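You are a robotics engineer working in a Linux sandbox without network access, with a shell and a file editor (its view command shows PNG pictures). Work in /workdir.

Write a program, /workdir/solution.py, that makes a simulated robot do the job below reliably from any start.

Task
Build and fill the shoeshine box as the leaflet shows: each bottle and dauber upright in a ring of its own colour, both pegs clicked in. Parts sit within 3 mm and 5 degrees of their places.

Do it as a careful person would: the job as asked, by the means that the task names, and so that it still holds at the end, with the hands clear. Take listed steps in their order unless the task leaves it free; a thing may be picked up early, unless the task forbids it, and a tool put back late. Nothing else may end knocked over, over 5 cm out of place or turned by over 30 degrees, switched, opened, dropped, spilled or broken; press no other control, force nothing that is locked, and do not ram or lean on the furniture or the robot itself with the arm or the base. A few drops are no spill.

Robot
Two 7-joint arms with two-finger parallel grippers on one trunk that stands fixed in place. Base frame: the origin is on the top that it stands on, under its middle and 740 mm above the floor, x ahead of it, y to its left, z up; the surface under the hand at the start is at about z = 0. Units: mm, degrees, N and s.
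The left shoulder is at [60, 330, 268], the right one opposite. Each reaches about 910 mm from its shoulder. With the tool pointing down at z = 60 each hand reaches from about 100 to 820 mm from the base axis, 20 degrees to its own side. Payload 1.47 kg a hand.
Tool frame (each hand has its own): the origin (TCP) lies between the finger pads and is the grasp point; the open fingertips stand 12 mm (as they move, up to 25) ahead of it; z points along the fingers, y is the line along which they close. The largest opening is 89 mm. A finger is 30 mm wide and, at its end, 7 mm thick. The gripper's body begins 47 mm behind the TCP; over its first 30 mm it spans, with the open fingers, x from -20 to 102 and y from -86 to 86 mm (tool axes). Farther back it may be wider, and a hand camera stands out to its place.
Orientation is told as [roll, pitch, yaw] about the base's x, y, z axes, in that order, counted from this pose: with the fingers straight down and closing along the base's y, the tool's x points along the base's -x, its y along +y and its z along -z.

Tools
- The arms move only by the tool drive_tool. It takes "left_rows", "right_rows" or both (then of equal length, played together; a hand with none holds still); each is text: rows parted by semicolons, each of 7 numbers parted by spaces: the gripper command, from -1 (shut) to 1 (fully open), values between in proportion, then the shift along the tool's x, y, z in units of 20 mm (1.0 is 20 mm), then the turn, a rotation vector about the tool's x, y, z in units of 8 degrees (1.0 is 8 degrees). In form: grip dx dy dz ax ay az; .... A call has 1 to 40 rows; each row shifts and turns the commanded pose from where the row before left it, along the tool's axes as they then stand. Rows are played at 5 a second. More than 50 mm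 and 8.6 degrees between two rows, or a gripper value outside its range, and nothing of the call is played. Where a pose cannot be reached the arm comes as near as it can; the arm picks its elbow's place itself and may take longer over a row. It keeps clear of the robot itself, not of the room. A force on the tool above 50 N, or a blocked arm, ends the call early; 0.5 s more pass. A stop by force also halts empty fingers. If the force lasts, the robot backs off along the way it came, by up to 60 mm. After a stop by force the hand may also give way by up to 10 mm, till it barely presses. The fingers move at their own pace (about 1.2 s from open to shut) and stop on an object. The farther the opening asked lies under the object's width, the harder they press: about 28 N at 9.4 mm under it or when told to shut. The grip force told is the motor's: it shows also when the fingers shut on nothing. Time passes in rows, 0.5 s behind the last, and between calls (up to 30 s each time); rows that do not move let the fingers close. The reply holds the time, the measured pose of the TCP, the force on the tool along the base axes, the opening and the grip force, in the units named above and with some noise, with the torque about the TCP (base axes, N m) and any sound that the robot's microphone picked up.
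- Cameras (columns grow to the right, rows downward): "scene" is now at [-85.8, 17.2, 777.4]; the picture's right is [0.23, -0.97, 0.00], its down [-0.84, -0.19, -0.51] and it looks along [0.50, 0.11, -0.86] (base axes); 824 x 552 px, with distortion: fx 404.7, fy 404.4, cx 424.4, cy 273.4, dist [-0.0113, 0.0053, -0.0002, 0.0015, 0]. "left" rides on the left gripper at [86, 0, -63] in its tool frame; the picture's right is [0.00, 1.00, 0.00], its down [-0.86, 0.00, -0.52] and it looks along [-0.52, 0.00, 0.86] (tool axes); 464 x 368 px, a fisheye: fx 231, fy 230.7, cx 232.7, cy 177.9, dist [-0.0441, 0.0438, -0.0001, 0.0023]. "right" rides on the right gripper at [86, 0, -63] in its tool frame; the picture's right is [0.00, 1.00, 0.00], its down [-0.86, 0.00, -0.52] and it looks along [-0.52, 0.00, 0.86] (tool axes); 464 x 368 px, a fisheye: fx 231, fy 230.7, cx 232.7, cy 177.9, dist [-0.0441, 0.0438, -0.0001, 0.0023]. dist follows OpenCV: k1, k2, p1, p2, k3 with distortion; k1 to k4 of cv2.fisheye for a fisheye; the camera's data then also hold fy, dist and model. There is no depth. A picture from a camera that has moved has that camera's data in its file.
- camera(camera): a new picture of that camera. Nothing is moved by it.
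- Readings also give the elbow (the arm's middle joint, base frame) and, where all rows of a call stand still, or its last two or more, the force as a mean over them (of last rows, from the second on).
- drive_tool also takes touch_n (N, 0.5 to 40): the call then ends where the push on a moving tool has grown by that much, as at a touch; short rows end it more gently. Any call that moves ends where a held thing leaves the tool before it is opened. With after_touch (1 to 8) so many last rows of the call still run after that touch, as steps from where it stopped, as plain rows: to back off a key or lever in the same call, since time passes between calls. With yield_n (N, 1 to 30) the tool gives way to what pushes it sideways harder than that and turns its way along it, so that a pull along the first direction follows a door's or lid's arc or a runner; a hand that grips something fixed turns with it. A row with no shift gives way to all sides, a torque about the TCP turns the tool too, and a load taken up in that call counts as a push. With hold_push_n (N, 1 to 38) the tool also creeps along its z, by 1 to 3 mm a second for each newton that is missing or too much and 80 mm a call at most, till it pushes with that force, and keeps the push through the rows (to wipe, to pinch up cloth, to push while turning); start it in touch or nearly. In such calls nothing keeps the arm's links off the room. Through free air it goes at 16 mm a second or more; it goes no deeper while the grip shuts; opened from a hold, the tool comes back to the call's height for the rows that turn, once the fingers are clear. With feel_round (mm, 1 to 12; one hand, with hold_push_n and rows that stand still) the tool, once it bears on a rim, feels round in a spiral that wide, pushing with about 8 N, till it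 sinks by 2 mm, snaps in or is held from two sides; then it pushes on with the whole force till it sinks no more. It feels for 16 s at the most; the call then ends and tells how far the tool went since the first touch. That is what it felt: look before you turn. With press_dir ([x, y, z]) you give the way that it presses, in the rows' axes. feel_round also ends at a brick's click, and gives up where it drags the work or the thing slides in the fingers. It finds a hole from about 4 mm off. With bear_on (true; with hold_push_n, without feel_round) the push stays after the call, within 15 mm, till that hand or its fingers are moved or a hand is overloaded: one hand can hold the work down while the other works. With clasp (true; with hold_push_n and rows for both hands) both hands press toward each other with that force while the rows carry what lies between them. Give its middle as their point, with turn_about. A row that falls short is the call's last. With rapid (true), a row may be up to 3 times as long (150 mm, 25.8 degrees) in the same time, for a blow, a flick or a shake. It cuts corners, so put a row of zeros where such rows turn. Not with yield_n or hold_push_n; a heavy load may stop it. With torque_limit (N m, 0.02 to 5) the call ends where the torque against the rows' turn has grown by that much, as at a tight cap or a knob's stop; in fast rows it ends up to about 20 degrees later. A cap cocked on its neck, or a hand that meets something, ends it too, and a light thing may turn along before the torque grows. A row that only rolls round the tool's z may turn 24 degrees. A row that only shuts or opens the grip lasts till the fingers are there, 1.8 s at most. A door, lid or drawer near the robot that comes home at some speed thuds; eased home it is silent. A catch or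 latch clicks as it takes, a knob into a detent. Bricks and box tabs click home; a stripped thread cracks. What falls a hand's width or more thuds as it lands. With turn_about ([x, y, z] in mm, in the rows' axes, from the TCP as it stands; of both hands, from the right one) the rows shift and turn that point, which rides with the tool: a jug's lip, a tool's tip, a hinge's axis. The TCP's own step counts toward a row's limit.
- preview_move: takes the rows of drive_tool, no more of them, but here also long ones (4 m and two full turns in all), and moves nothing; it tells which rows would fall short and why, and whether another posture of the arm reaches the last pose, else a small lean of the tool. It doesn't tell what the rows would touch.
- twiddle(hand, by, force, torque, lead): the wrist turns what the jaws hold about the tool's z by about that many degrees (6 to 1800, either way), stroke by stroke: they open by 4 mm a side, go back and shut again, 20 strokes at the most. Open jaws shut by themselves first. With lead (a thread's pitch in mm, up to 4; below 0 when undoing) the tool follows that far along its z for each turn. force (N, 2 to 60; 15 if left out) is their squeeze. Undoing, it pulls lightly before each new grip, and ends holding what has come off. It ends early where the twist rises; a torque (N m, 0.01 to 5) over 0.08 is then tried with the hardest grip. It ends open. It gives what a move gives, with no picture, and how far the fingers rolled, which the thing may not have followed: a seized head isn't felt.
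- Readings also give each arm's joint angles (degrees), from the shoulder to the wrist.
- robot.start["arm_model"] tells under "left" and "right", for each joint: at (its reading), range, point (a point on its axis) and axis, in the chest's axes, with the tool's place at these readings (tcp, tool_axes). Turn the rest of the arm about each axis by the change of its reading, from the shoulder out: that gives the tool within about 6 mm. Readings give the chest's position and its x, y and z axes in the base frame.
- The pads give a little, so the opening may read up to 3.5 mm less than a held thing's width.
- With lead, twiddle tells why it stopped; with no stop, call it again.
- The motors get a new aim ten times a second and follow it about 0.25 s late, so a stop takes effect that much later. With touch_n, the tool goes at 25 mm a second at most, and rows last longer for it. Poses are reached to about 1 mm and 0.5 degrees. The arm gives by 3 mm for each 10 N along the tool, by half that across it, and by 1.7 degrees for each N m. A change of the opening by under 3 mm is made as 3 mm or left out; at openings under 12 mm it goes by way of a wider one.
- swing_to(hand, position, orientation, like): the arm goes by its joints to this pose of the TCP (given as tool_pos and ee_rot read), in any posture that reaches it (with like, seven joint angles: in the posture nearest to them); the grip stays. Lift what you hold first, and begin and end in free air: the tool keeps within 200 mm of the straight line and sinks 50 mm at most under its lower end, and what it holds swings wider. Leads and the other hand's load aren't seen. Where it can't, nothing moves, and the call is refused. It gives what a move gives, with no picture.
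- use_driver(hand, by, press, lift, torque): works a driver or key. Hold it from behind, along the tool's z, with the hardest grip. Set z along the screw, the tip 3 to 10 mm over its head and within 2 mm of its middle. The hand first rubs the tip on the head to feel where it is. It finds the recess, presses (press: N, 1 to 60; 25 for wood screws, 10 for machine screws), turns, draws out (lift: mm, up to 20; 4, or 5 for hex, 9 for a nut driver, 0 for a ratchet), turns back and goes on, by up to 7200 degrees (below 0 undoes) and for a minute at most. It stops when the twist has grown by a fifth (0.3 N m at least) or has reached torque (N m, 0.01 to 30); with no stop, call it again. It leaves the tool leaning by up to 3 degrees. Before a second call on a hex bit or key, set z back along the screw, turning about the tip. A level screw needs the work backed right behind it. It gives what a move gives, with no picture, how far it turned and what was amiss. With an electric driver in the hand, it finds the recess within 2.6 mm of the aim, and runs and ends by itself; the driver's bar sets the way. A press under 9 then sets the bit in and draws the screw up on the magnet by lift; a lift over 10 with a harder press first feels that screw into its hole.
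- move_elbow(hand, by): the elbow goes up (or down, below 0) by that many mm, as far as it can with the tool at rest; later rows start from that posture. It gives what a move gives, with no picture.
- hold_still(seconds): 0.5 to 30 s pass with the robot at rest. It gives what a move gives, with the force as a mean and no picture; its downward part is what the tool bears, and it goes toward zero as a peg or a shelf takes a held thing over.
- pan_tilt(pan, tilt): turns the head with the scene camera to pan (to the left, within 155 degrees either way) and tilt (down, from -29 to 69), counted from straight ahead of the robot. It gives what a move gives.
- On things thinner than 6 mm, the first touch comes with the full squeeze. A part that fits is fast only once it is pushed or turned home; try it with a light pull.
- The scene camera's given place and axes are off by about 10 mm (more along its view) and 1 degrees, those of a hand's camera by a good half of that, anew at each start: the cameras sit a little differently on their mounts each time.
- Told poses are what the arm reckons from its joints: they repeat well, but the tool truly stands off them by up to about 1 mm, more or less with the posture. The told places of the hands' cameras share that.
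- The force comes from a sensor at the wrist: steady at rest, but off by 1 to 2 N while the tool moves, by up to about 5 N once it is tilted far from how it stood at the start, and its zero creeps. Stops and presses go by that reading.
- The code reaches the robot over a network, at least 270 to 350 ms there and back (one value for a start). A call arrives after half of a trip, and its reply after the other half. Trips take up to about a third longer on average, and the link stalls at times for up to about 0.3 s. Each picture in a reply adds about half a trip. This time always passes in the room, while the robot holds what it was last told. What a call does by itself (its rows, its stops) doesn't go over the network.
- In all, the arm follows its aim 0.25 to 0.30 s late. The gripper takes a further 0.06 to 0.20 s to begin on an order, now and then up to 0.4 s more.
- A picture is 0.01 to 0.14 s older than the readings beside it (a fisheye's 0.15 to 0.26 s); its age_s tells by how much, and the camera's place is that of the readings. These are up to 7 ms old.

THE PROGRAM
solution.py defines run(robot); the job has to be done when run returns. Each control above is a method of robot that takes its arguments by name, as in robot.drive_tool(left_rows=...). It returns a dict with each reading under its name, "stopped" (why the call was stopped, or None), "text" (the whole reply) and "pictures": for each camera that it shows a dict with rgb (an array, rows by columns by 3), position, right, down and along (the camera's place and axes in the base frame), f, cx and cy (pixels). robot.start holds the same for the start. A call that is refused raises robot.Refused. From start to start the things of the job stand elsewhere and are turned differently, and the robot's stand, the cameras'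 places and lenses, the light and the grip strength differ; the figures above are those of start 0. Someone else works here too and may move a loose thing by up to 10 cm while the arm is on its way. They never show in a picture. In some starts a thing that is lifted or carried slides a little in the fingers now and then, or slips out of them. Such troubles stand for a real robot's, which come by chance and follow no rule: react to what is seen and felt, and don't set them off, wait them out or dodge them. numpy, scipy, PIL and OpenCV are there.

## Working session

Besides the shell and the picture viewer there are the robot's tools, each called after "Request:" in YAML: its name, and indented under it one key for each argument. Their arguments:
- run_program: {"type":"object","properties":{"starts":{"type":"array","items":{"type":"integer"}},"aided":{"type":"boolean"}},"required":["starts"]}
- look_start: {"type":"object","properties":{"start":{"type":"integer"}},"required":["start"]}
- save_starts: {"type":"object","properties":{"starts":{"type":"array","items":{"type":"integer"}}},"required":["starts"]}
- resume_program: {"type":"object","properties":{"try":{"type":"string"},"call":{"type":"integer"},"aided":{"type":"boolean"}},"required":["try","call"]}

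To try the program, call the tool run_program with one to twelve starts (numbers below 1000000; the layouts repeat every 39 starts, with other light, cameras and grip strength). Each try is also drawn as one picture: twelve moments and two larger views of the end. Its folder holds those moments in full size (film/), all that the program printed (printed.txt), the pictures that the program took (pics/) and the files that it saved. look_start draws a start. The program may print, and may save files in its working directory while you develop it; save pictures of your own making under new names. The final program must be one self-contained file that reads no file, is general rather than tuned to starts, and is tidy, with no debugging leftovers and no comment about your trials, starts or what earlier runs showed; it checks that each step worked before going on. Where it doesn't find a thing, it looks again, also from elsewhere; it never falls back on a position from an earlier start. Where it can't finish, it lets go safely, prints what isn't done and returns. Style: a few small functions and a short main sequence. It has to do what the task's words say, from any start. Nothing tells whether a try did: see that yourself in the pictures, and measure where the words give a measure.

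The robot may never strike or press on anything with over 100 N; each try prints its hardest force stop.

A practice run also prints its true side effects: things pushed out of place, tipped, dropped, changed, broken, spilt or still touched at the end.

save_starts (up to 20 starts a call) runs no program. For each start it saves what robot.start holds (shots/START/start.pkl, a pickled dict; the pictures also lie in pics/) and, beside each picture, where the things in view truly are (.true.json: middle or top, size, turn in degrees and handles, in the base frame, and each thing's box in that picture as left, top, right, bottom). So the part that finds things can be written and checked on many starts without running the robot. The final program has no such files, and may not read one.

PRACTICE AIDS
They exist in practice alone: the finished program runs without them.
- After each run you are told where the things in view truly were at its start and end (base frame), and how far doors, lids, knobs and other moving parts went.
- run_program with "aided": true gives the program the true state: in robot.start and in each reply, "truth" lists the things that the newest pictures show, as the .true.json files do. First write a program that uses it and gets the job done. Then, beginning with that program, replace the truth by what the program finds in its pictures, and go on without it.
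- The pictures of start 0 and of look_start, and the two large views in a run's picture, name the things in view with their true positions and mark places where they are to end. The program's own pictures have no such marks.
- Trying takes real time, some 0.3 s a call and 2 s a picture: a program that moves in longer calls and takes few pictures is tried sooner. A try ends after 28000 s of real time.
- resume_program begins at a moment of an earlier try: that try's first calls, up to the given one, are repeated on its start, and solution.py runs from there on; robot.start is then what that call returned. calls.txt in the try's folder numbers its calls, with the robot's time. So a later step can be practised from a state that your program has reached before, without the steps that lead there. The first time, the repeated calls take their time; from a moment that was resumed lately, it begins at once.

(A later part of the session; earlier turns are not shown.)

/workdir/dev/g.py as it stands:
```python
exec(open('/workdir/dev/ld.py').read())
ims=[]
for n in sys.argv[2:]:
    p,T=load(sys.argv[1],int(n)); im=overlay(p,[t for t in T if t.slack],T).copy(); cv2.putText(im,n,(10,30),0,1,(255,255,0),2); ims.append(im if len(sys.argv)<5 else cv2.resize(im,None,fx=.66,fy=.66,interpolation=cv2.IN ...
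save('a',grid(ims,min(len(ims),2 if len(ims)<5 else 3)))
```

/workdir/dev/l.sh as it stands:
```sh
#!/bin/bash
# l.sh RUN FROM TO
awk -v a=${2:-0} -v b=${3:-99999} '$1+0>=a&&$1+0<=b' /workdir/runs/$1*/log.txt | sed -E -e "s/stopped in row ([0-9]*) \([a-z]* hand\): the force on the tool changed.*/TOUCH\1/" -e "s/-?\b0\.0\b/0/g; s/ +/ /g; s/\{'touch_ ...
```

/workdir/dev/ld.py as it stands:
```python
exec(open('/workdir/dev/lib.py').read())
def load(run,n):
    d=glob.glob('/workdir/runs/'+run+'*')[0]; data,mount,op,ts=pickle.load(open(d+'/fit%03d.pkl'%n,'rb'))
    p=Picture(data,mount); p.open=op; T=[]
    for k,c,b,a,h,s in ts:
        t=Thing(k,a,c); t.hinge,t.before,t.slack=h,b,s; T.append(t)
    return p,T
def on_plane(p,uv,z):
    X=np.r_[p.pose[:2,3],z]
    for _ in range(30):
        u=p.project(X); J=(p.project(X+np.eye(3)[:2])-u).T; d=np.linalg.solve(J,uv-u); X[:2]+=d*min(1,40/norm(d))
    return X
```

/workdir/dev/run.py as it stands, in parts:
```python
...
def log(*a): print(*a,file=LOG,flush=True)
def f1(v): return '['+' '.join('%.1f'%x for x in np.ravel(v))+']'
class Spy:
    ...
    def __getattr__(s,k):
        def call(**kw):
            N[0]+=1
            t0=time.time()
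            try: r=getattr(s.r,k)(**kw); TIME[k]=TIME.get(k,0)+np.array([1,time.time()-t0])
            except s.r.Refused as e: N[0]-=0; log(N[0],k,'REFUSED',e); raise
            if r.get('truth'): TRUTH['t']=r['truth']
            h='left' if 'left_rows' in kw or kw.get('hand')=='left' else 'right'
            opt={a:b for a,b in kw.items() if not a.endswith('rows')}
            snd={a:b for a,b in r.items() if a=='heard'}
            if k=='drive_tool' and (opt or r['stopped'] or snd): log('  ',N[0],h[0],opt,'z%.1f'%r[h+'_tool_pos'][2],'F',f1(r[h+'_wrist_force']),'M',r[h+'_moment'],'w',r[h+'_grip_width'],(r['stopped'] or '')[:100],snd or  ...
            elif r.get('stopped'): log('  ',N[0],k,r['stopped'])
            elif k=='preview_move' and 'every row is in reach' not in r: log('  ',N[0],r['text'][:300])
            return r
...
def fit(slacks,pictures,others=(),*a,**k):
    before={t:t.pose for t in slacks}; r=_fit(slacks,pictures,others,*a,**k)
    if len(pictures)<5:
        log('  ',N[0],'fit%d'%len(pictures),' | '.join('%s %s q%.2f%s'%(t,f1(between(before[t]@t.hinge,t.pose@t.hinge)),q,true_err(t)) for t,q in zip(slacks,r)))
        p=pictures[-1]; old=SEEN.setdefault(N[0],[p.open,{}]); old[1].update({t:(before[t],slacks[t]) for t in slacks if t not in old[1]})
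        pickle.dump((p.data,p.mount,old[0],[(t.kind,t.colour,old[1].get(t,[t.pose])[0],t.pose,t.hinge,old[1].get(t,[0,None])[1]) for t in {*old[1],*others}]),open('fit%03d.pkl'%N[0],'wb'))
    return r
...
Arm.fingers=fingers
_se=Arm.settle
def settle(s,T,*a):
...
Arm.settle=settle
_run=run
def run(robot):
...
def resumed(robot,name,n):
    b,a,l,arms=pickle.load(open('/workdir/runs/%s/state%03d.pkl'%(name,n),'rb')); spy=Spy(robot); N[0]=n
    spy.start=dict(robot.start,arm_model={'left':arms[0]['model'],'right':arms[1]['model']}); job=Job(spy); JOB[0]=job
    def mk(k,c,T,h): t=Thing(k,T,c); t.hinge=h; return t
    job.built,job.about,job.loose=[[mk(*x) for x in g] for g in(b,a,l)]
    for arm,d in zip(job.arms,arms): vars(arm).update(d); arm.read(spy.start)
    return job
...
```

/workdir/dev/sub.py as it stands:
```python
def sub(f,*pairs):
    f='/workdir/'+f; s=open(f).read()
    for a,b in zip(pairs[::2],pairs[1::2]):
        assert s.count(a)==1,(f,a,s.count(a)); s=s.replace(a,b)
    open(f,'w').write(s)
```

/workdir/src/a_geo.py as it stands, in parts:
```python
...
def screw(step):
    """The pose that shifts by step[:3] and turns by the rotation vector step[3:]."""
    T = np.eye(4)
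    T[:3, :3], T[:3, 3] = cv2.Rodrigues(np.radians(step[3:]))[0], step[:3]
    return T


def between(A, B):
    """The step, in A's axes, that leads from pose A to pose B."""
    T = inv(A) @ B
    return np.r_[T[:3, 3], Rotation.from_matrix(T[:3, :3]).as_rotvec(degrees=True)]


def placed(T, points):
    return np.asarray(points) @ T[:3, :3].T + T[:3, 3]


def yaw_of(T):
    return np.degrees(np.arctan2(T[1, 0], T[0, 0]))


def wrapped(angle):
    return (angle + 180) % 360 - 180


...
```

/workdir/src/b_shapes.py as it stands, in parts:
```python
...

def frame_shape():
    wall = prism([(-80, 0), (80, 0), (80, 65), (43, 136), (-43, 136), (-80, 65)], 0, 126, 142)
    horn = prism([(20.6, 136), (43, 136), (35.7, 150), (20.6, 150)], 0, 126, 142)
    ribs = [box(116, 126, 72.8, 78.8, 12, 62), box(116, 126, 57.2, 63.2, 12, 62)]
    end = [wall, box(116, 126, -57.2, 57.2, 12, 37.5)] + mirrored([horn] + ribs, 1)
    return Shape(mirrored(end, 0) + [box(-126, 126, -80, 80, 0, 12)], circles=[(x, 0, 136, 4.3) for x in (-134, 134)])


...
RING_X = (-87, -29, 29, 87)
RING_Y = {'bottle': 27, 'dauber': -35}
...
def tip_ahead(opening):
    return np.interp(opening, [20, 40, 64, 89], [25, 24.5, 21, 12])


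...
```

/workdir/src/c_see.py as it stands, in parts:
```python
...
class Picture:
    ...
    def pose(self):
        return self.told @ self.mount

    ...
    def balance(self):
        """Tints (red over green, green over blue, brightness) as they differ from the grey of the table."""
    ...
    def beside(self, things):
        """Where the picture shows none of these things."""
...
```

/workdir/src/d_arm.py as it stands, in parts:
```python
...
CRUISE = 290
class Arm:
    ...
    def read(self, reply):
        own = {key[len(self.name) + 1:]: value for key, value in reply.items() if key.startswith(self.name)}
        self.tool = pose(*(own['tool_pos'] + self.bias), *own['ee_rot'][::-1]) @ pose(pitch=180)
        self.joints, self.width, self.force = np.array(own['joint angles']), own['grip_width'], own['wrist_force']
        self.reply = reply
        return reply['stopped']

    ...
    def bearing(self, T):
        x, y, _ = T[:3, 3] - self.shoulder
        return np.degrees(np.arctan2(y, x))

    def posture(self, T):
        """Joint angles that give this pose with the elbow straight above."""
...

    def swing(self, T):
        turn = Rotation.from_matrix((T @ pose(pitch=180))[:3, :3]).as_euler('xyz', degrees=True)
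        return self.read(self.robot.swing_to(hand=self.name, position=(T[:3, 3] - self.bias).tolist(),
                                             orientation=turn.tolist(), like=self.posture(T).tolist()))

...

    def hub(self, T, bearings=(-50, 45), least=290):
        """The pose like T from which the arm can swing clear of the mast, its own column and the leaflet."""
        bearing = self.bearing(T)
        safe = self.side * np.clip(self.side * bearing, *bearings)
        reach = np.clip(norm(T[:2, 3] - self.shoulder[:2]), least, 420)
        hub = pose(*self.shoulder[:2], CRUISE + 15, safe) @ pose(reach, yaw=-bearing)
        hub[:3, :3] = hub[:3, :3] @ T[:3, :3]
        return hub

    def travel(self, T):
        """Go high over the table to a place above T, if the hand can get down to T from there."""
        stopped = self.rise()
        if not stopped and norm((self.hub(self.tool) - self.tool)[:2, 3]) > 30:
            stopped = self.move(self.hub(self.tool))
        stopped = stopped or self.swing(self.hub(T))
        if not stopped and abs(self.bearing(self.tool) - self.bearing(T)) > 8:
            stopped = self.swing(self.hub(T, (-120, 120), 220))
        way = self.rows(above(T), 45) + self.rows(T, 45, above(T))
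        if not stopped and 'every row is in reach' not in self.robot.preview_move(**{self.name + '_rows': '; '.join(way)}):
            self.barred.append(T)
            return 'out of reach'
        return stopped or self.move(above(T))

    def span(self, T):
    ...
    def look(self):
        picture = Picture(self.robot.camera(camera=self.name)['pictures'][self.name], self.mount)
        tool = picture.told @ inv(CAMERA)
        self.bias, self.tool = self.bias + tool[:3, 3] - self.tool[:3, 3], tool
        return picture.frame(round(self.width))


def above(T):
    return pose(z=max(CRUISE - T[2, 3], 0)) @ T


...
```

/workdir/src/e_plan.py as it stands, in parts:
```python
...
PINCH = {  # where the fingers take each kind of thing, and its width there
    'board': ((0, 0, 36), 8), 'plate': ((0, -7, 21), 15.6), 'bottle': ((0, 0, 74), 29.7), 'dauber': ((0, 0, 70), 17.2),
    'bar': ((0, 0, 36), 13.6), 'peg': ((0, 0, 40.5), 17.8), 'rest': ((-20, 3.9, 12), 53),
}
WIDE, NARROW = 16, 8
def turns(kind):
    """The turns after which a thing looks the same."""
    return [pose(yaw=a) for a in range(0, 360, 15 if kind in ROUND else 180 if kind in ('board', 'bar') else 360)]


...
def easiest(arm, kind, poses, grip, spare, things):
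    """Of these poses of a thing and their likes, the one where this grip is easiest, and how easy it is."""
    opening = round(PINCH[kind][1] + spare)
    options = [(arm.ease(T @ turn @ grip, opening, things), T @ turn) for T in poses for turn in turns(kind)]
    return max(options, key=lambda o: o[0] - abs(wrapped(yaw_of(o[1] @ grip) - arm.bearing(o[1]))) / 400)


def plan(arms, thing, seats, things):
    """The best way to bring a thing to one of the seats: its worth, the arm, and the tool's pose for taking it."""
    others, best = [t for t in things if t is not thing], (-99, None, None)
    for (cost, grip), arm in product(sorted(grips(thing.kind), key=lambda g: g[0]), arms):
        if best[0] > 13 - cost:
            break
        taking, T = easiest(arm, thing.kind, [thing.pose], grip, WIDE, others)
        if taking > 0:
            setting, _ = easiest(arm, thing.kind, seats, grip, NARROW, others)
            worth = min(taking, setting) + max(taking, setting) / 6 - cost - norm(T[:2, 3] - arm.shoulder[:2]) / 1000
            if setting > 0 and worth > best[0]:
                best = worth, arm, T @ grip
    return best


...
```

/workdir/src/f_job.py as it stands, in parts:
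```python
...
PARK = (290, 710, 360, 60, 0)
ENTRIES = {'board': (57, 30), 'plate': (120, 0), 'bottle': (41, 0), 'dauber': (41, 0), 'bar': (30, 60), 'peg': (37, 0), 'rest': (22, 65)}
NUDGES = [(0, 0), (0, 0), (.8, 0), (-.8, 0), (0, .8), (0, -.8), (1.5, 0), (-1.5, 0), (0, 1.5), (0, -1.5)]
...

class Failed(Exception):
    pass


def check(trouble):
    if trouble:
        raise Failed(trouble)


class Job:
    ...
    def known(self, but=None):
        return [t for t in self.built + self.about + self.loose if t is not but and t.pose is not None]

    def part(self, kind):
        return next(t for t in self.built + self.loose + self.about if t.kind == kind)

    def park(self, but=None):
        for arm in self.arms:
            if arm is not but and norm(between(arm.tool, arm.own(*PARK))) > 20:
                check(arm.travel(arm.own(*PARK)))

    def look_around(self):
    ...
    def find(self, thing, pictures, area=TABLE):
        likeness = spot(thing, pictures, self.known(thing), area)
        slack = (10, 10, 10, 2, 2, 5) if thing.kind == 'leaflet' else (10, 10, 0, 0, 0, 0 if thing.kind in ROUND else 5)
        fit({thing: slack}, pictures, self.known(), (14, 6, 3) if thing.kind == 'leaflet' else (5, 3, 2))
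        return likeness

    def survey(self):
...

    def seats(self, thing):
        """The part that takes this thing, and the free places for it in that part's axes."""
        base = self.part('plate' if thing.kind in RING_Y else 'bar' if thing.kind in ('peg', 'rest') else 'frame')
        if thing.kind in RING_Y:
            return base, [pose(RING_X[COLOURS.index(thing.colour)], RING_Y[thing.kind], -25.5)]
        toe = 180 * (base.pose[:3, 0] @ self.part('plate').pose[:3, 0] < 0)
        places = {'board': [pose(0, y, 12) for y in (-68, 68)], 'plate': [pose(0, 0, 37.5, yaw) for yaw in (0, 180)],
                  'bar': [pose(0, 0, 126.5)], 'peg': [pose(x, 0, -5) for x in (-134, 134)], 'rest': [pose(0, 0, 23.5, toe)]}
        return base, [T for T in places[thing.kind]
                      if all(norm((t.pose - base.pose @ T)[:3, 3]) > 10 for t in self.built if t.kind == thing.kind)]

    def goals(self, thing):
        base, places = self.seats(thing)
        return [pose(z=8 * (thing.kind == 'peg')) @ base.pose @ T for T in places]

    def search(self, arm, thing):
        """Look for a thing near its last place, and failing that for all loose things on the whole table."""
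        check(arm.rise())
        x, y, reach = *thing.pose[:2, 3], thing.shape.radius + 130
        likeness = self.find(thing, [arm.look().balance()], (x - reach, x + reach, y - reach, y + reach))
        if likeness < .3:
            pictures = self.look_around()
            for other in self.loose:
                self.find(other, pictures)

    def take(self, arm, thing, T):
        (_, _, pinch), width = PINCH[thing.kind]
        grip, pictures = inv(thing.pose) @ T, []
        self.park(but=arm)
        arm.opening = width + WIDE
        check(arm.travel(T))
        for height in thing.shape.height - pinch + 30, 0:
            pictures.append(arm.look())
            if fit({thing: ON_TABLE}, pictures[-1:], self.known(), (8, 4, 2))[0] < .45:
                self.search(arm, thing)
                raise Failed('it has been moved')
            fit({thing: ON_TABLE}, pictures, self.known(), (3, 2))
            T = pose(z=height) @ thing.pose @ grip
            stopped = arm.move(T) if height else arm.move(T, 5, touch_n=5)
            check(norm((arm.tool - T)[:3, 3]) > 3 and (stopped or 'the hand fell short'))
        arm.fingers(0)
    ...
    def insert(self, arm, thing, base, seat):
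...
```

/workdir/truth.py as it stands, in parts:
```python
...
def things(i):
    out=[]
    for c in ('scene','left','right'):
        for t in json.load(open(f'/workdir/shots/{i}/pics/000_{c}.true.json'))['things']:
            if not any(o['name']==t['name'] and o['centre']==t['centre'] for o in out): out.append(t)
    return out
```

View /workdir/v/a.png

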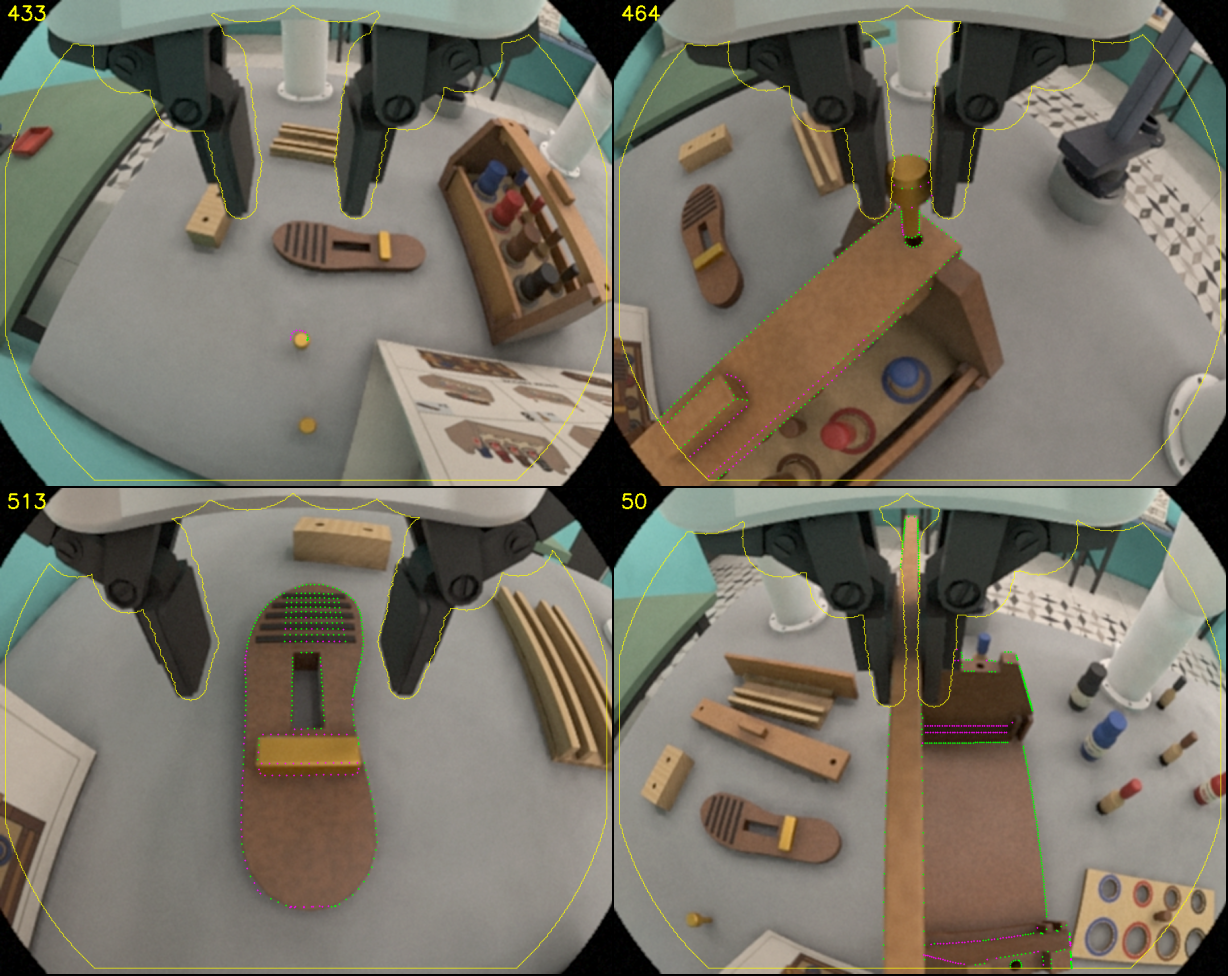

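```bash
cd /workdir && W=110 dev/l.sh 018_start0 155 223 | grep -v settle | head -40; grep -i "moved\|someone" runs/018_start12/log.txt | head -5; W=150 dev/l.sh 018_start12 35 83 | grep -v "fit\|settle" | cut -c1-210 | head -30
```

```text
155 take left plate [463.0 364.0 36.0] yaw-3 lean-0
 165 fit1 plate [1.8 0.1 0.3 0 0 -0.2] q1.00 err[1.0 -0.2 0.3] -0.2
 165 fit1 plate [0 0 0.1 0 0 0] q1.00 err[1.0 -0.2 0.3] -0.2
 167 fit1 plate [0.5 -0.6 0.3 0 0 0] q0.96 err[0.4 -0.7 0.7] -0.2
 167 fit2 plate [-0.1 0.2 0.1 0 0 0] q0.98 err[0.6 -0.6 0.7] -0.2
 168 l t5 z36.4 F [-0.3 -0.1 -0.3] M [0.01, -0.04, 0] w 31.2 
 169 fingers 0 -> 16.0 
170 put left plate
 174 fit1 plate [-1.0 1.6 0.6 0 0.1 -0.1] q0.96 err[-0.5 0.2 1.1] 0.2
 174 fit1 frame [-0.5 -0.3 -0.9 0 0 0.1] q0.70 err[-0.3 -0.3 0] 0.3
 176 fit1 plate [0 0 0 0 0 0] q0.97 err[-0.7 0.2 0.5] 0.2
 176 fit2 frame [-0.1 0.3 -0.1 0 0 0] q0.71 err[-0.5 0 -0.1] 0.3
 180 l t5 z93.5 F [-0.2 -0.2 -1.4] M [0.04, -0.03, -0.01] w 16.0 TOUCH36
 181 l t10 z85.4 F [-1.1 0.1 0.2] M [0.06, -0.16, 0.03] w 16.0 TOUCH6
 184 fit1 plate [-0.5 -0.3 1.1 -0.4 -3.1 -0.1] q0.28 err[-1.5 2.1 9.9] 0.3
 184 fit1 frame [0 0.1 0.4 0 0 0] q0.74 err[-0.5 0 0.3] 0.3
 188 l t5 z162.6 F [-1.4 -0.7 0.4] M [0.16, -0.24, 0.04] w 17.2 TOUCH13
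 189 l t10 z124.8 F [-1.5 -1.2 -1.0] M [0.09, -0.12, 0.02] w 18.4 TOUCH16
 192 fit1 plate [-3.8 -0.3 -2.4 0.1 -5.0 0.5] q0.25 err[-0.4 1.8 22.2] 0
 192 fit1 frame [0 -0.1 0.2 0 0 -0.1] q0.68 err[-0.5 0 0.5] 0.2
 196 l t5 z109.4 F [-1.1 -0.5 -1.8] M [0.04, -0.06, -0.01] w 16.0 TOUCH30
 197 l t10 z91.1 F [-1.3 -0.9 -0.3] M [0.05, -0.05, 0.05] w 16.0 TOUCH9
 200 fit1 plate [-0.2 0.5 0.5 0.1 -3.1 0] q0.31 err[-1.5 2.2 17.1] 0.4
 200 fit1 frame [-0.3 0.4 -0.5 0 0 -0.1] q0.78 err[-0.9 0.2 0.1] 0.1
 204 l t5 z174.1 F [0.8 0.1 -2.0] M [0.03, -0.12, -0.02] w 16.0 TOUCH9
 205 l t10 z77.5 F [1.5 0.6 0.2] M [-0.02, -0.08, 0.02] w 16.0 TOUCH35
 208 fit1 plate [1.0 0 2.9 1.4 0.1 0.2] q0.96 err[-1.0 0.3 3.3] -0.3
 208 fit1 frame [0.2 -0.5 -0.4 0 0 0.1] q0.82 err[-0.6 -0.2 -0.3] 0.2
 212 l t5 z135.4 F [-1.0 -0.2 -1.5] M [-0.02, -0.03, -0.02] w 16.0 TOUCH22
 213 l t10 z90.1 F [-0.3 -2.6 -0.7] M [-0.01, -0.04, 0] w 16.0 TOUCH18
 216 fit1 plate [0.3 0 0 -0.5 -11.9 0.4] q0.75 err[-1.5 3.2 13.4] -0.3
 216 fit1 frame [0.1 -0.2 0 0 0 0] q0.81 err[-0.4 -0.4 -0.3] 0.2
 220 l t5 z78.7 F [1.5 0.8 0] M [-0.02, -0.28, 0.07] w 16.0 
 221 l t5 z76.9 F [0.8 0 -0.5] M [-0.02, -0.15, 0.05] w 16.0 TOUCH1
 222 fingers 23.6 -> 23.6 
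223 take left red bottle [261.0 484.7 88.8] yaw45 lean-0
35 take right board [241.1 -339.8 57.0] yaw-90 lean0
 43 r t5 z96.7 F [-0.3 0.1 -0.3] M [-0.01, -0.05, 0] w 23.7 
43 take FAILED the hand fell short
43 take right board [242.1 -342.3 60.5] yaw90 lean-30
 52 r t5 z59.5 F [-0.6 0.1 0.1] M [-0.02, -0.09, -0.04] w 23.7 
 53 fingers 0 -> 8.0 
54 put right board
 61 r t6 z125.4 F [-0.3 0.1 -0.8] M [0, -0.04, -0.01] w 8.0 
 67 r t5 z68.9 F [-1.1 2.3 0.5] M [-0.1, -0.09, -0.02] w 8.0 
 68 fingers 16 -> 16.0 
69 take right board [191.3 -342.1 61.6] yaw90 lean-30
 72 right hand would fall short: row 9, 10 (row 9: the arm would meet the robot's body; short by 27.0 mm and 0 degrees; no clear posture reaches the l
72 take FAILED out of reach
72 take right board [191.3 -337.9 61.6] yaw-90 lean-30
 74 right hand would fall short: row 8, 9, 10 (row 8: the arm would meet the robot's body; short by 32.0 mm and 0 degrees; no clear posture reaches th
74 take FAILED out of reach
74 take right board [191.3 -370.3 59.1] yaw90 lean-15
 81 r t5 z57.0 F [0 -0.1 0] M [-0.01, -0.01, 0] w 24.0 
 82 fingers 0 -> 8.0 
83 put right board
```

```bash
cd /workdir && python3 dev/g.py 018_start0 176 184 208 228; W=110 dev/l.sh 018_start0 176 208 | grep settle; grep -E "put left plate" -A12 runs/017_start0/log.txt | cut -c1-130
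```

```text
 179 settle x3 [-0.3 -0.3 0 0.1 0.1 0]
 187 settle x3 [-0.1 0.4 -0.6 -0.4 0.3 0.1]
 195 settle x3 [-0.1 -0.4 0.1 0 0.2 0.3]
 203 settle x3 [0.1 0.4 -0.4 0.2 -0.3 -0.2]
129 put left plate
   135 fit plate [0.1 0.9 -0.7 0.0 0.1 -0.0] q0.96 err[-0.8 -0.5 1.5] -0.5 | frame [-1.0 -1.0 -0.0 -0.0 -0.0 -0.3] q0.67 err[-0.5 
   137 fit plate [0.0 -0.0 -0.0 -0.0 -0.0 -0.0] q0.97 err[-0.9 0.1 1.1] 0.0 | frame [-0.3 0.4 0.0 0.0 -0.0 0.1] q0.73 err[-0.8 0.1
   139 l {'touch_n': 5} z101.0 F [-0.3 -0.2 -1.2] M [0.04, -0.03, 0.0] w 16.0  
   140 fit plate [0.0 0.0 -0.1 0.0 -0.1 0.0] q0.97 err[-1.0 0.3 1.5] -0.5 | frame [0.2 0.1 0.0 -0.0 -0.0 -0.1] q0.82 err[-0.7 0.2 
   142 l {'touch_n': 5} z74.6 F [-0.7 -0.2 -0.1] M [0.14, -0.14, 0.04] w 16.0 stopped in row 13 (left hand): the force on the tool
144 take left red bottle [261.0 484.9 88.8] yaw45 lean-0
   150 fit red bottle [0.2 -0.9 -0.0 0.0 0.0 0.0] q0.88 err[0.2 -0.1 0.0]
   152 fit red bottle [0.2 -0.1 0.0 0.0 0.0 0.0] q0.66 err[0.4 -0.2 0.0]
   153 l {'touch_n': 5} z89.1 F [-0.4 -0.3 -0.1] M [0.05, -0.06, 0.0] w 45.6  
155 put left red bottle
   161 fit red bottle [-0.8 0.8 -0.4 0.3 0.3 0.0] q0.61 err[-0.8 -0.4 -0.4] | plate [-0.7 0.8 -0.0 0.0 -0.0 -0.2] q0.99 err[0.1 -0
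   163 fit red bottle [-0.2 0.1 0.0 0.2 0.1 0.0] q0.61 err[-0.6 0.3 -0.4] | plate [0.4 0.0 -0.0 0.0 -0.0 0.0] q0.99 err[-0.3 -0.7 Traceback (most recent call last):
  File "/workdir/dev/g.py", line 4, in <module>
    p,T=load(sys.argv[1],int(n)); im=overlay(p,[t for t in T if t.slack],T).copy(); cv2.putText(im,n,(10,30),0,1,(255,255,0),2); ims.append(im if len(sys.argv)<5 else cv2.resize(im,None,fx=.66,fy=.66,interpolation=cv2.INTER_AREA))
        ~~~~^^^^^^^^^^^^^^^^^^^^
  File "<string>", line 3, in load
FileNotFoundError: [Errno 2] No such file or directory: '/workdir/runs/018_start0/fit228.pkl'
```

View /workdir/v/a.png

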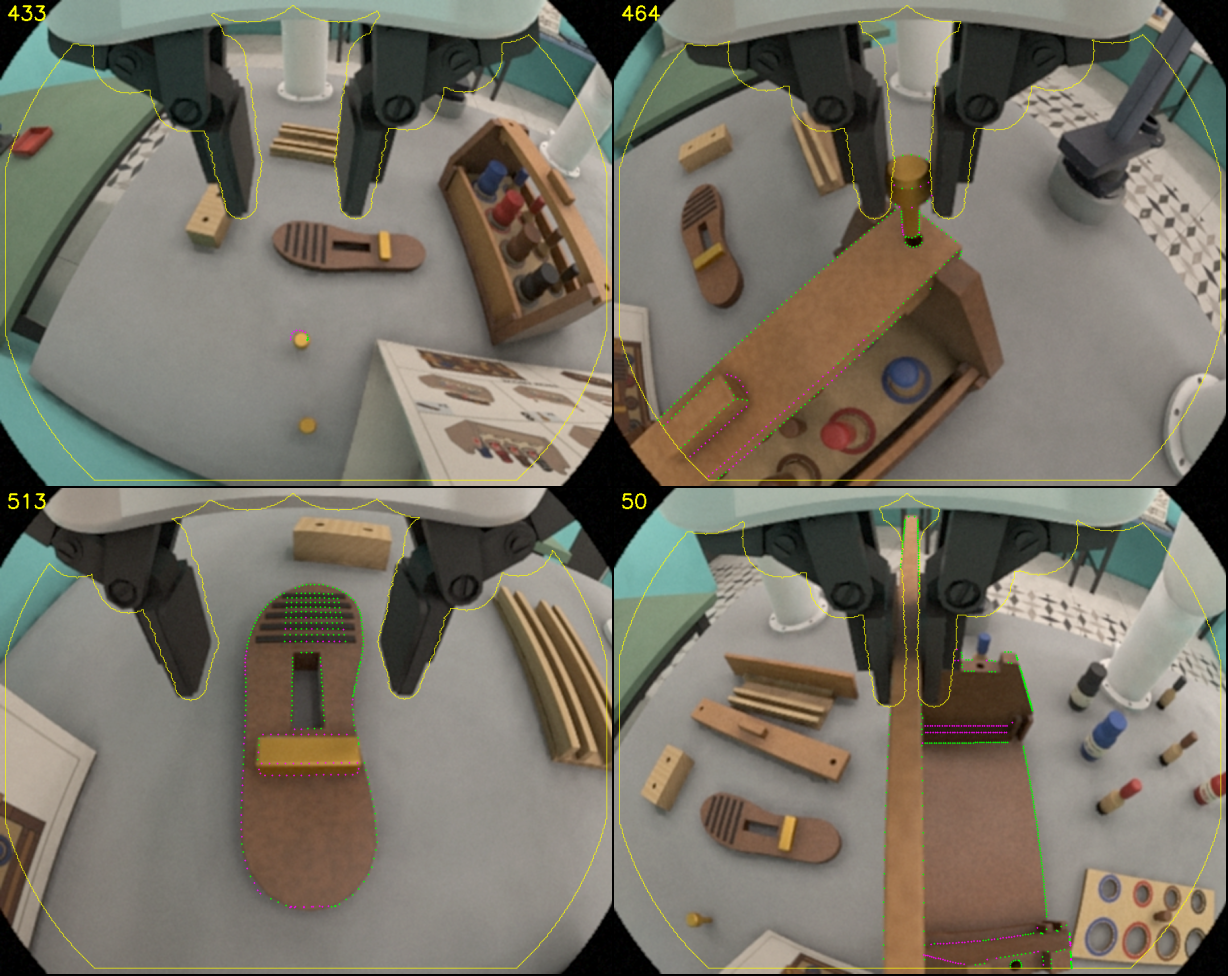

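```bash
cd /workdir && python3 dev/g.py 018_start0 176 184; python3 - <<'E'
exec(open('/workdir/dev/lib.py').read())
for i in (0,1,2,3,5):
    sys.path.insert(0,'/workdir'); import truth
    print(i,[(t['name'][:9],t['size']) for t in truth.things(i) if t['name'] in('hole plate','shoeshine frame','top bar','footrest')], [t['size'] for t in truth.things(i) if t['name']=='side board'][:1])
E
```

```text
0 [('shoeshine', [284.0, 160.0, 150.0]), ('hole plat', [250.0, 111.0, 32.0]), ('top bar', [296.0, 40.0, 38.0]), ('footrest', [210.0, 71.0, 27.0])] [[251.0, 8.0, 50.0]]
1 [('shoeshine', [284.0, 160.0, 150.0]), ('hole plat', [250.0, 111.0, 32.0]), ('top bar', [296.0, 40.0, 38.0]), ('footrest', [210.0, 71.0, 27.0])] [[251.0, 8.0, 50.0]]
2 [('shoeshine', [284.0, 160.0, 150.0]), ('hole plat', [250.0, 111.0, 32.0]), ('top bar', [296.0, 40.0, 38.0]), ('footrest', [210.0, 71.0, 27.0])] [[251.0, 8.0, 50.0]]
3 [('shoeshine', [284.0, 160.0, 150.0]), ('hole plat', [250.0, 111.0, 32.0]), ('top bar', [296.0, 40.0, 38.0]), ('footrest', [210.0, 71.0, 27.0])] [[251.0, 8.0, 50.0]]
5 [('shoeshine', [284.0, 160.0, 150.0]), ('hole plat', [250.0, 111.0, 32.0]), ('top bar', [296.0, 40.0, 38.0]), ('footrest', [210.0, 71.0, 27.0])] [[251.0, 8.0, 50.0]]
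```

View /workdir/v/a.png

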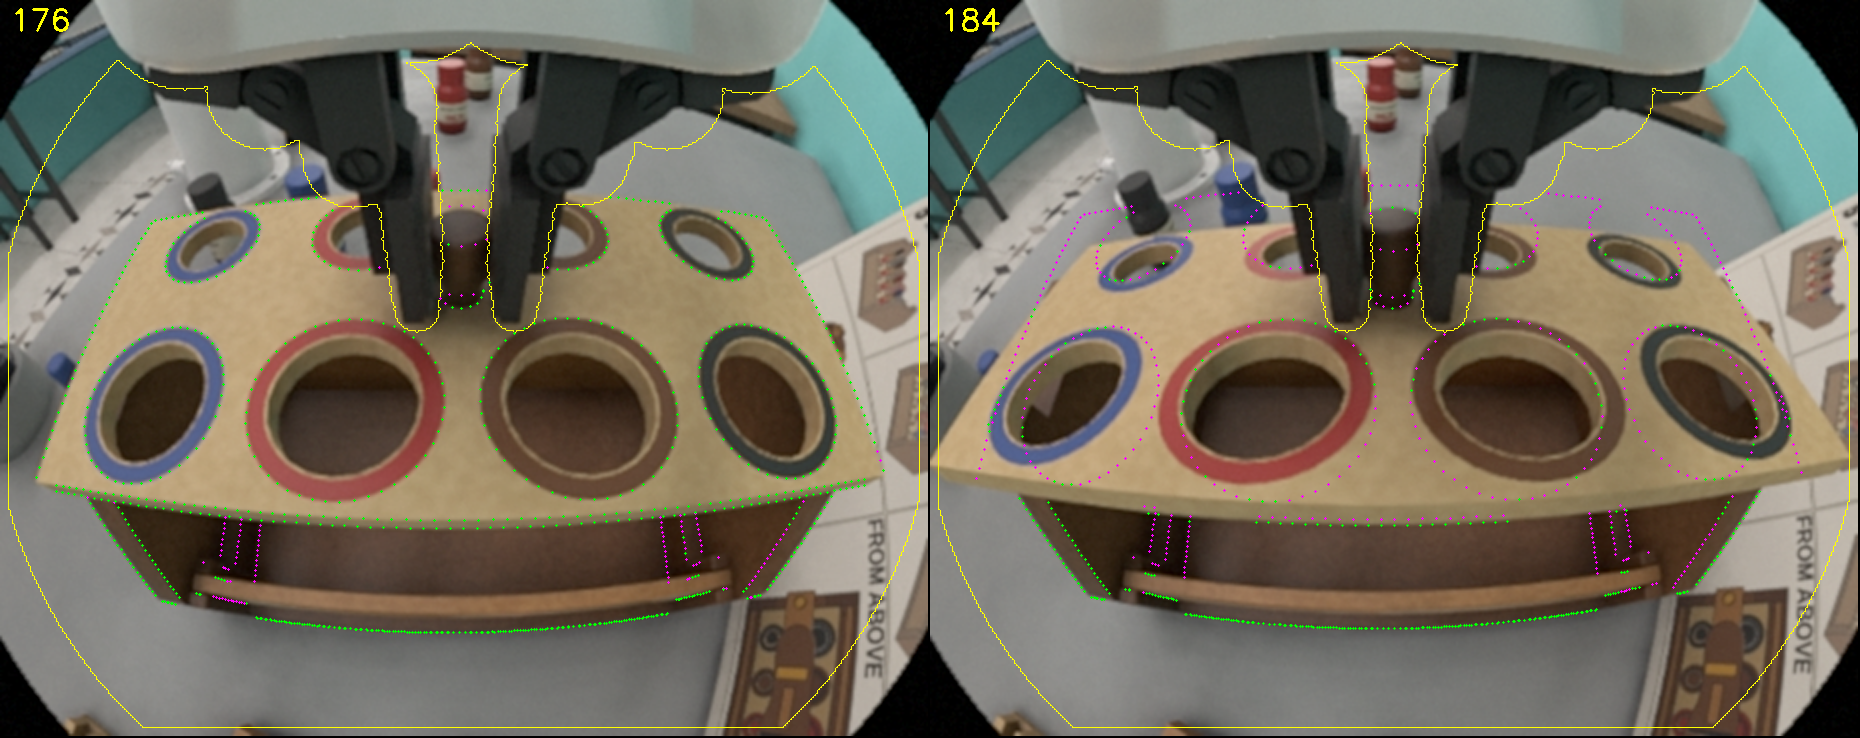

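```bash
cd /workdir && cp -r src dev/src_old && python3 - <<'E'
exec(open('dev/sub.py').read())
s=open('src/d_arm.py').read()
a=s.index('    def swing(self, T):'); b=s.index('    def hub(self')
s=s[:a]+'''    def call(self, control, **arguments):
        """Gives why the call was stopped or refused, if it was."""
        try:
            return self.read(control(**arguments))
        except self.robot.Refused as refusal:
            return f'refused: {refusal}'

    def swing(self, T):
        turn = Rotation.from_matrix((T @ pose(pitch=180))[:3, :3]).as_euler('xyz', degrees=True)
        return self.call(self.robot.swing_to, hand=self.name, position=(T[:3, 3] - self.bias).tolist(),
                         orientation=turn.tolist(), like=self.posture(T).tolist())

    def rows(self, route, pace):
        steps = []
        for way in map(between, (self.tool, *route), route):
            count = int(max(norm(way[:3]) / pace, norm(way[3:]) / min(pace, 7))) + 1
            steps += [between(screw(way * k / count), screw(way * (k + 1) / count)) for k in range(count)]
        rows = [' '.join(f'{v:.5f}' for v in (self.opening / 44.5 - 1, *step[:3] / 20, *step[3:] / 8)) for step in steps]
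        return [{self.name + '_rows': '; '.join(rows[k:k + 40])} for k in range(0, len(rows), 40)]

    def move(self, *route, pace=45, **options):
        """Go straight through these poses, by pace mm a row."""
        for rows in self.rows(route, pace):
            if stopped := self.call(self.robot.drive_tool, **rows, **options):
                return stopped

    def lower(self, T, force, pace=3):
        """Go gently towards a pose till something resists. Gives how far above it the tool has stopped."""
        self.move(T, pace=pace, touch_n=force)
        return self.tool[2, 3] - T[2, 3]

    def wipe(self, T, force, **options):
        """Go slowly to a pose, pushing down all the way and sinking in where it can."""
        return self.move(T, pace=.6, hold_push_n=force, press_dir=(-self.tool[2, :3]).tolist(), **options)

    def fingers(self, opening):
        self.opening = opening
        return self.move(self.tool)

    def holds(self):
        return self.opening == 0 and self.width > 4

    def rise(self):
        return self.move(above(self.tool)) if self.tool[2, 3] < CRUISE - 10 else None

'''+s[b:]
open('src/d_arm.py','w').write(s)
sub('src/d_arm.py','''    def travel(self, T):
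        """Go high over the table to a place above T, if the hand can get down to T from there."""
        stopped = self.rise()
''','''    def travel(self, *route):
        """Go high over the table to a place above this route, if the hand can follow it from there."""
        T, stopped = route[-1], self.rise()
''','''        way = self.rows(above(T), 45) + self.rows(T, 45, above(T))
        if not stopped and 'every row is in reach' not in self.robot.preview_move(**{self.name + '_rows': '; '.join(way)}):
            self.barred.append(T)
            return 'out of reach'
        return stopped or self.move(above(T))
''','''        if not stopped and 'every row is in reach' not in self.robot.preview_move(**self.rows([above(route[0]), *route], 45)[0]):
            self.barred.append(T)
            return 'out of reach'
        return stopped or self.move(above(route[0]))
''')
sub('src/e_plan.py',"12), 53)","12), 57)",'''    options = [(arm.ease(T @ turn @ grip, opening, things), T @ turn) for T in poses for turn in turns(kind)]
    return max(options, key=lambda o: o[0] - abs(wrapped(yaw_of(o[1] @ grip) - arm.bearing(o[1]))) / 400)
''','''    options = [(arm.ease(T @ turn @ grip, opening, things), T, turn) for T in poses for turn in turns(kind)]
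    return max(options, key=lambda o: o[0] - abs(wrapped(yaw_of(o[1] @ o[2] @ grip) - arm.bearing(o[1]))) / 400)
''','"""Of these poses of a thing and their likes, the one where this grip is easiest, and how easy it is."""','"""How easy this grip is at best, at which of these poses of the thing, and after which of its turns."""',
"taking, T = easiest","taking, T, turn = easiest","setting, _ = easiest(arm, thing.kind, seats, grip, NARROW, others)","setting = easiest(arm, thing.kind, seats, grip, NARROW, others)[0]","arm, T @ grip","arm, T @ turn @ grip")
s=open('src/f_job.py').read()
a=s.index('ENTRIES ='); b=s.index('class Failed')
s=s[:a]+'''WAYS_IN = {  # legs of (x, y, z, yaw, pitch, roll) from the seat, each after a look; slants get long things between the walls
    'board': [[(0, -32, 145, 18)], [(0, -32, 57, 18), (0, -5, 55, 0, 0, -7)]],
    'plate': [[(0, 0, 145, 0, 12)], [(0, 0, 58, 0, 12), (0, 0, 32)], [(0, 0, 29)]],
    'bottle': [[(0, 0, 42)], [(0, 0, 38)]], 'dauber': [[(0, 0, 42)], [(0, 0, 38)]], 'peg': [[(0, 0, 37)], [(0, 0, 33)]],
    'bar': [[(0, 60, 30)], [(0, 0, 30), (0, -2, 26, 0, 0, -3)]], 'rest': [[(0, 65, 22)], [(0, 0, 22), (0, 0, 18)]],
}
SWEEPS = {'board': 7.5, 'bar': 4.5}
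NUDGES = [(0, 0), (0, 0), (0, 1), (0, -1), (1, 0), (-1, 0)]
ON_TABLE, IN_HAND = (3, 3, .7, 0, 0, 2), (1, 1, 1, 1, 2, 1)


'''+s[b:]
a=s.index('    def seats(self')
s=s[:a]+'''    def seats(self, thing):
        """The part that takes this thing, and the free places for it in that part's axes."""
        base = self.part('plate' if thing.kind in RING_Y else 'bar' if thing.kind in ('peg', 'rest') else 'frame')
        if thing.kind in RING_Y:
            return base, [pose(RING_X[COLOURS.index(thing.colour)], RING_Y[thing.kind], -25.5)]
        toe = 180 * (base.pose[:3, 0] @ self.part('plate').pose[:3, 0] < 0)
        places = {'board': [pose(0, 68, 12), pose(0, -68, 12, 180)], 'plate': [pose(0, 0, 37.5, yaw) for yaw in (0, 180)],
                  'bar': [pose(0, 0, 126.5)], 'peg': [pose(x, 0, -5) for x in (-134, 134)], 'rest': [pose(0, 0, 23.5, toe)]}
        return base, [T for T in places[thing.kind]
                      if all(norm((t.pose - base.pose @ T)[:3, 3]) > 20 for t in self.built if t.kind == thing.kind)]

    def goals(self, thing):
        base, places = self.seats(thing)
        return [base.pose @ T @ pose(z=8 * (thing.kind == 'peg')) for T in places]

    def locate(self, arm, thing):
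        """Look for a thing near its last place, and failing that for all loose things. Gives whether it is elsewhere."""
        check(arm.rise())
        before, (x, y), reach = thing.pose, thing.pose[:2, 3], thing.shape.radius + 130
        if self.find(thing, [arm.look().balance()], (x - reach, x + reach, y - reach, y + reach)) < .3:
            thing.pose, pictures = before, self.look_around()
            for other in self.loose:
                self.find(other, pictures)
            return True
        if min(apart(thing.shape, before @ turn, thing.pose) for turn in turns(thing.kind)) > 10:
            return True
        thing.pose = before

    def take(self, arm, thing, T):
        (_, _, pinch), width = PINCH[thing.kind]
        grip = inv(thing.pose) @ T
        self.park(but=arm)
        arm.opening = width + WIDE
        check(arm.travel(T) or self.locate(arm, thing) and 'it has been moved')
        check(arm.move(pose(z=thing.shape.height - pinch + 30) @ T))
        check(fit({thing: ON_TABLE}, [arm.look()], self.known(), (10, 5, 3, 2))[0] < .45 and 'it is not seen')
        if arm.lower(thing.pose @ grip, 5, 5) > 3:
            arm.barred.append(T)
            raise Failed('the hand does not get down to it')
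        arm.fingers(0)
        if not -5 < arm.width - width < 3:
            arm.fingers(width + WIDE)
            raise Failed('the fingers missed it')
        arm.held = inv(arm.tool) @ thing.pose
        thing.hinge = inv(arm.held) @ pose(z=15)
        check(arm.rise())

    def measure(self, arm, thing, picture):
        """Find how the thing lies in the hand, also where it has swung or slid between the fingers."""
        expected, best = arm.tool @ arm.held, (0, None)
        for slide, tilt in product((0, 8), (0, 8, -8, 16, -16, 24, -24)):
            thing.pose = expected @ thing.hinge @ pose(z=slide, pitch=tilt) @ inv(thing.hinge)
            for _ in range(2):
                share = fit({thing: IN_HAND}, [picture], self.known(), (10, 5, 3, 2))[0]
            best = max(best, (share - abs(tilt) / 200 - slide / 200, thing.pose), key=lambda b: b[0])
            if best[0] > (.55 if thing.kind in ROUND else .7):
                break
        check(best[0] < .3 and 'it is not seen in the hand')
        thing.pose, arm.held = best[1], inv(arm.tool) @ best[1]

    def watch(self, arm, thing, base, pictures):
        """Measure the held thing and, also in the earlier pictures, the part that takes it."""
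        picture, before = arm.look(), base.pose
        self.measure(arm, thing, picture)
        picture.open = picture.beside([thing])
        pictures.append(picture)
        fit({base: ON_TABLE}, pictures, self.known(thing), (8, 4, 3, 2))
        for other in self.built:
            if other is not base:
                other.pose = base.pose @ inv(before) @ other.pose

    def insert(self, arm, thing, base, seat, turn, legs):
        """One attempt, from high above, to bring the held thing into its seat. Gives whether it is seen there."""
        def over(*step):
            return base.pose @ seat @ pose(*step) @ turn @ inv(arm.held)

        pictures, slack = [], 13 if thing.kind == 'peg' else 2.5
        for k, leg in enumerate(legs):
            self.watch(arm, thing, base, pictures if k < 2 else [])
            if arm.move(*[over(*step) for step in leg], **(dict(pace=5, touch_n=5) if k else {})):
                return False
        if thing.kind in SWEEPS:
            arm.lower(pose(z=-14) @ arm.tool, 3, 2)
            arm.wipe(pose(*(base.pose @ seat)[:3, 1] * SWEEPS[thing.kind]) @ arm.tool, 4)
            x, y, z = (inv(base.pose @ seat) @ arm.tool @ arm.held)[:3, 3]
            arm.move(over(x, y - .7, z), pace=2)
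            seat = seat @ pose(x, y - .7)
        short = arm.lower(over(0, 0, -2), 4) - 2
        if short > slack:
            if thing.kind in ROUND + ('rest',):
                arm.wipe(arm.tool, 9, feel_round=4)
            short = arm.lower(pose(z=-2 + over()[2, 3] - arm.tool[2, 3]) @ arm.tool, 6) - 2
        if short > slack:
            return False
        self.watch(arm, thing, base, [])
        return apart(thing.shape, base.pose @ seat @ turn, thing.pose) < slack + 3

    def put(self, arm, thing):
        (base, _), others = self.seats(thing), self.known(thing)
        for _ in range(3):
            ease, goal, turn = easiest(arm, thing.kind, self.goals(thing), inv(arm.held), NARROW, others)
            check(ease < -50 and 'its place is out of reach')
            seat = inv(base.pose) @ goal @ pose(z=-8 * (thing.kind == 'peg'))
            ways = [[[np.resize(step + (0,) * 3, 6) * signs for step in leg] for leg in WAYS_IN[thing.kind]]
                    for signs in (1, (1, 1, 1, -1, 1, 1) if thing.kind == 'board' else (1, -1, 1, 1, -1, -1))]
            routes = [[base.pose @ seat @ pose(*step) @ turn @ inv(arm.held) for leg in legs for step in leg] for legs in ways]
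            legs, route = max(zip(ways, routes), key=lambda way: min(arm.ease(T, 20, self.about) for T in way[1]))
            if not (trouble := arm.travel(*route, goal @ turn @ inv(arm.held))):
                break
        check(trouble)
        for nudge in NUDGES:
            if self.insert(arm, thing, base, seat @ pose(*nudge), turn, legs):
                return self.release(arm, thing, base.pose @ seat @ turn)
            check(arm.rise() or not arm.holds() and 'it has slipped out')
        raise Failed('it does not go in')

    def release(self, arm, thing, T):
        arm.fingers(PINCH[thing.kind][1] + NARROW)
        self.loose.remove(thing)
        self.built.append(thing)
        if thing.kind == 'peg':
            self.click(arm, thing, T)
        thing.pose, thing.hinge = T, np.eye(4)
        check(arm.rise())

    def click(self, arm, peg, home):
        """Press a peg home with the shut fingertips."""
        tip = [np.clip(-150 * arm.tool[2, 0], -13, 13), 0, tip_ahead(0)]
        on_head = pose(*placed(peg.pose, [0, 0, peg.shape.height]) - placed(arm.tool, tip)) @ arm.tool
        pressed = pose(z=home[2, 3] - peg.pose[2, 3]) @ on_head
        check(arm.move(pose(z=20) @ arm.tool) or arm.fingers(0) or arm.move(pose(z=4) @ on_head))
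        for force in 30, 38:
            if arm.lower(pose(z=-30) @ pressed, force, 2.5) < 33 or arm.reply.get('heard') == 'snap':
                return
        raise Failed('a peg does not click in')

    def build(self, kind):
        for _ in range(10):
            plans = [(plan(self.arms, t, self.goals(t), self.known()), t) for t in self.loose if t.kind == kind]
            if not plans:
                return
            (_, arm, T), thing = max(plans, key=lambda p: p[0][0])
            check(arm is None and f'no grip reaches the {thing}')
            try:
                self.take(arm, thing, T)
            except Failed as trouble:
                print(f'{thing}: {trouble}')
                continue
            self.put(arm, thing)


def run(robot):
    job = Job(robot)
    job.survey()
    for kind in 'board', 'plate', 'bottle', 'dauber', 'bar', 'peg', 'rest':
        job.build(kind)
    job.park()
'''
open('src/f_job.py','w').write(s)
sub('src/b_shapes.py','''def frame_shape():''','''def apart(shape, A, B):
    """The most that a point of the shape moves between two poses."""
    return norm(placed(A - B, shape.lines[:, :3]), axis=1).max()


def frame_shape():''')
s=open('dev/run.py').read()
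a=s.index('_se=Arm.settle'); b=s.index('_run=run')
s=s[:a]+'''_in=Job.insert
def insert(s,arm,thing,base,seat,turn,legs):
    r=_in(s,arm,thing,base,seat,turn,legs); log(N[0],'insert',r,f1(between(base.pose@seat@turn,arm.tool@arm.held))); return r
Job.insert=insert
_lo=Arm.lower
def lower(s,T,*a):
    r=_lo(s,T,*a); log('  ',N[0],'lower %.1f'%r); return r
Arm.lower=lower
'''+s[b:]
s=s.replace("opt={a:b for a,b in kw.items() if not a.endswith('rows')}","opt={a:b for a,b in kw.items() if not a.endswith('rows') and a!='press_dir'}\n            if 'feel_round' in kw: log('  ',N[0],{a:b for a,b in r.items() if not a.startswith(('left','right','chest','head','text','pict','truth'))})")
open('dev/run.py','w').write(s)
E
cat > solution.py <<'E'
exec(open('/workdir/dev/run.py').read())
ERR={'plate':[(0,0,0),(2,0,0),(0,1.2,0),(0,-1.2,0),(0,2.2,0)],'bottle':[(2,0,0),(-2,2,0)],'dauber':[(2,0,0),(-2,2,0)],
     'bar':[(0,0,0),(0,1.3,0),(0,-1.3,0),(0,0,.5),(1.8,0,0)],'peg':[(1,0,0),(-1.5,1.5,0)],'rest':[(0,0,0),(0,1.8,0),(-1.8,0,.6),(1.5,-1.5,1.5)]}
_ins=Job.insert
def insert(s,arm,thing,base,seat,turn,legs):
    for e in ERR.pop(thing.kind,[]):
        log(N[0],'TRIAL',thing,e); s.__class__.insert0(s,arm,thing,base,seat@pose(e[0],e[1],0,e[2]),turn,legs); arm.move(pose(z=40)@arm.tool,pace=8); arm.rise()
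    return _ins(s,arm,thing,base,seat,turn,legs)
Job.insert0=_ins; Job.insert=insert
def run(robot):
    job=resumed(robot,'018_start0',155)
    for kind in 'plate','bottle','dauber','bar','peg','rest': job.build(kind)
    job.park()
E
python3 -c "exec(open('/workdir/dev/lib.py').read())"
```

```text
(no output)
```

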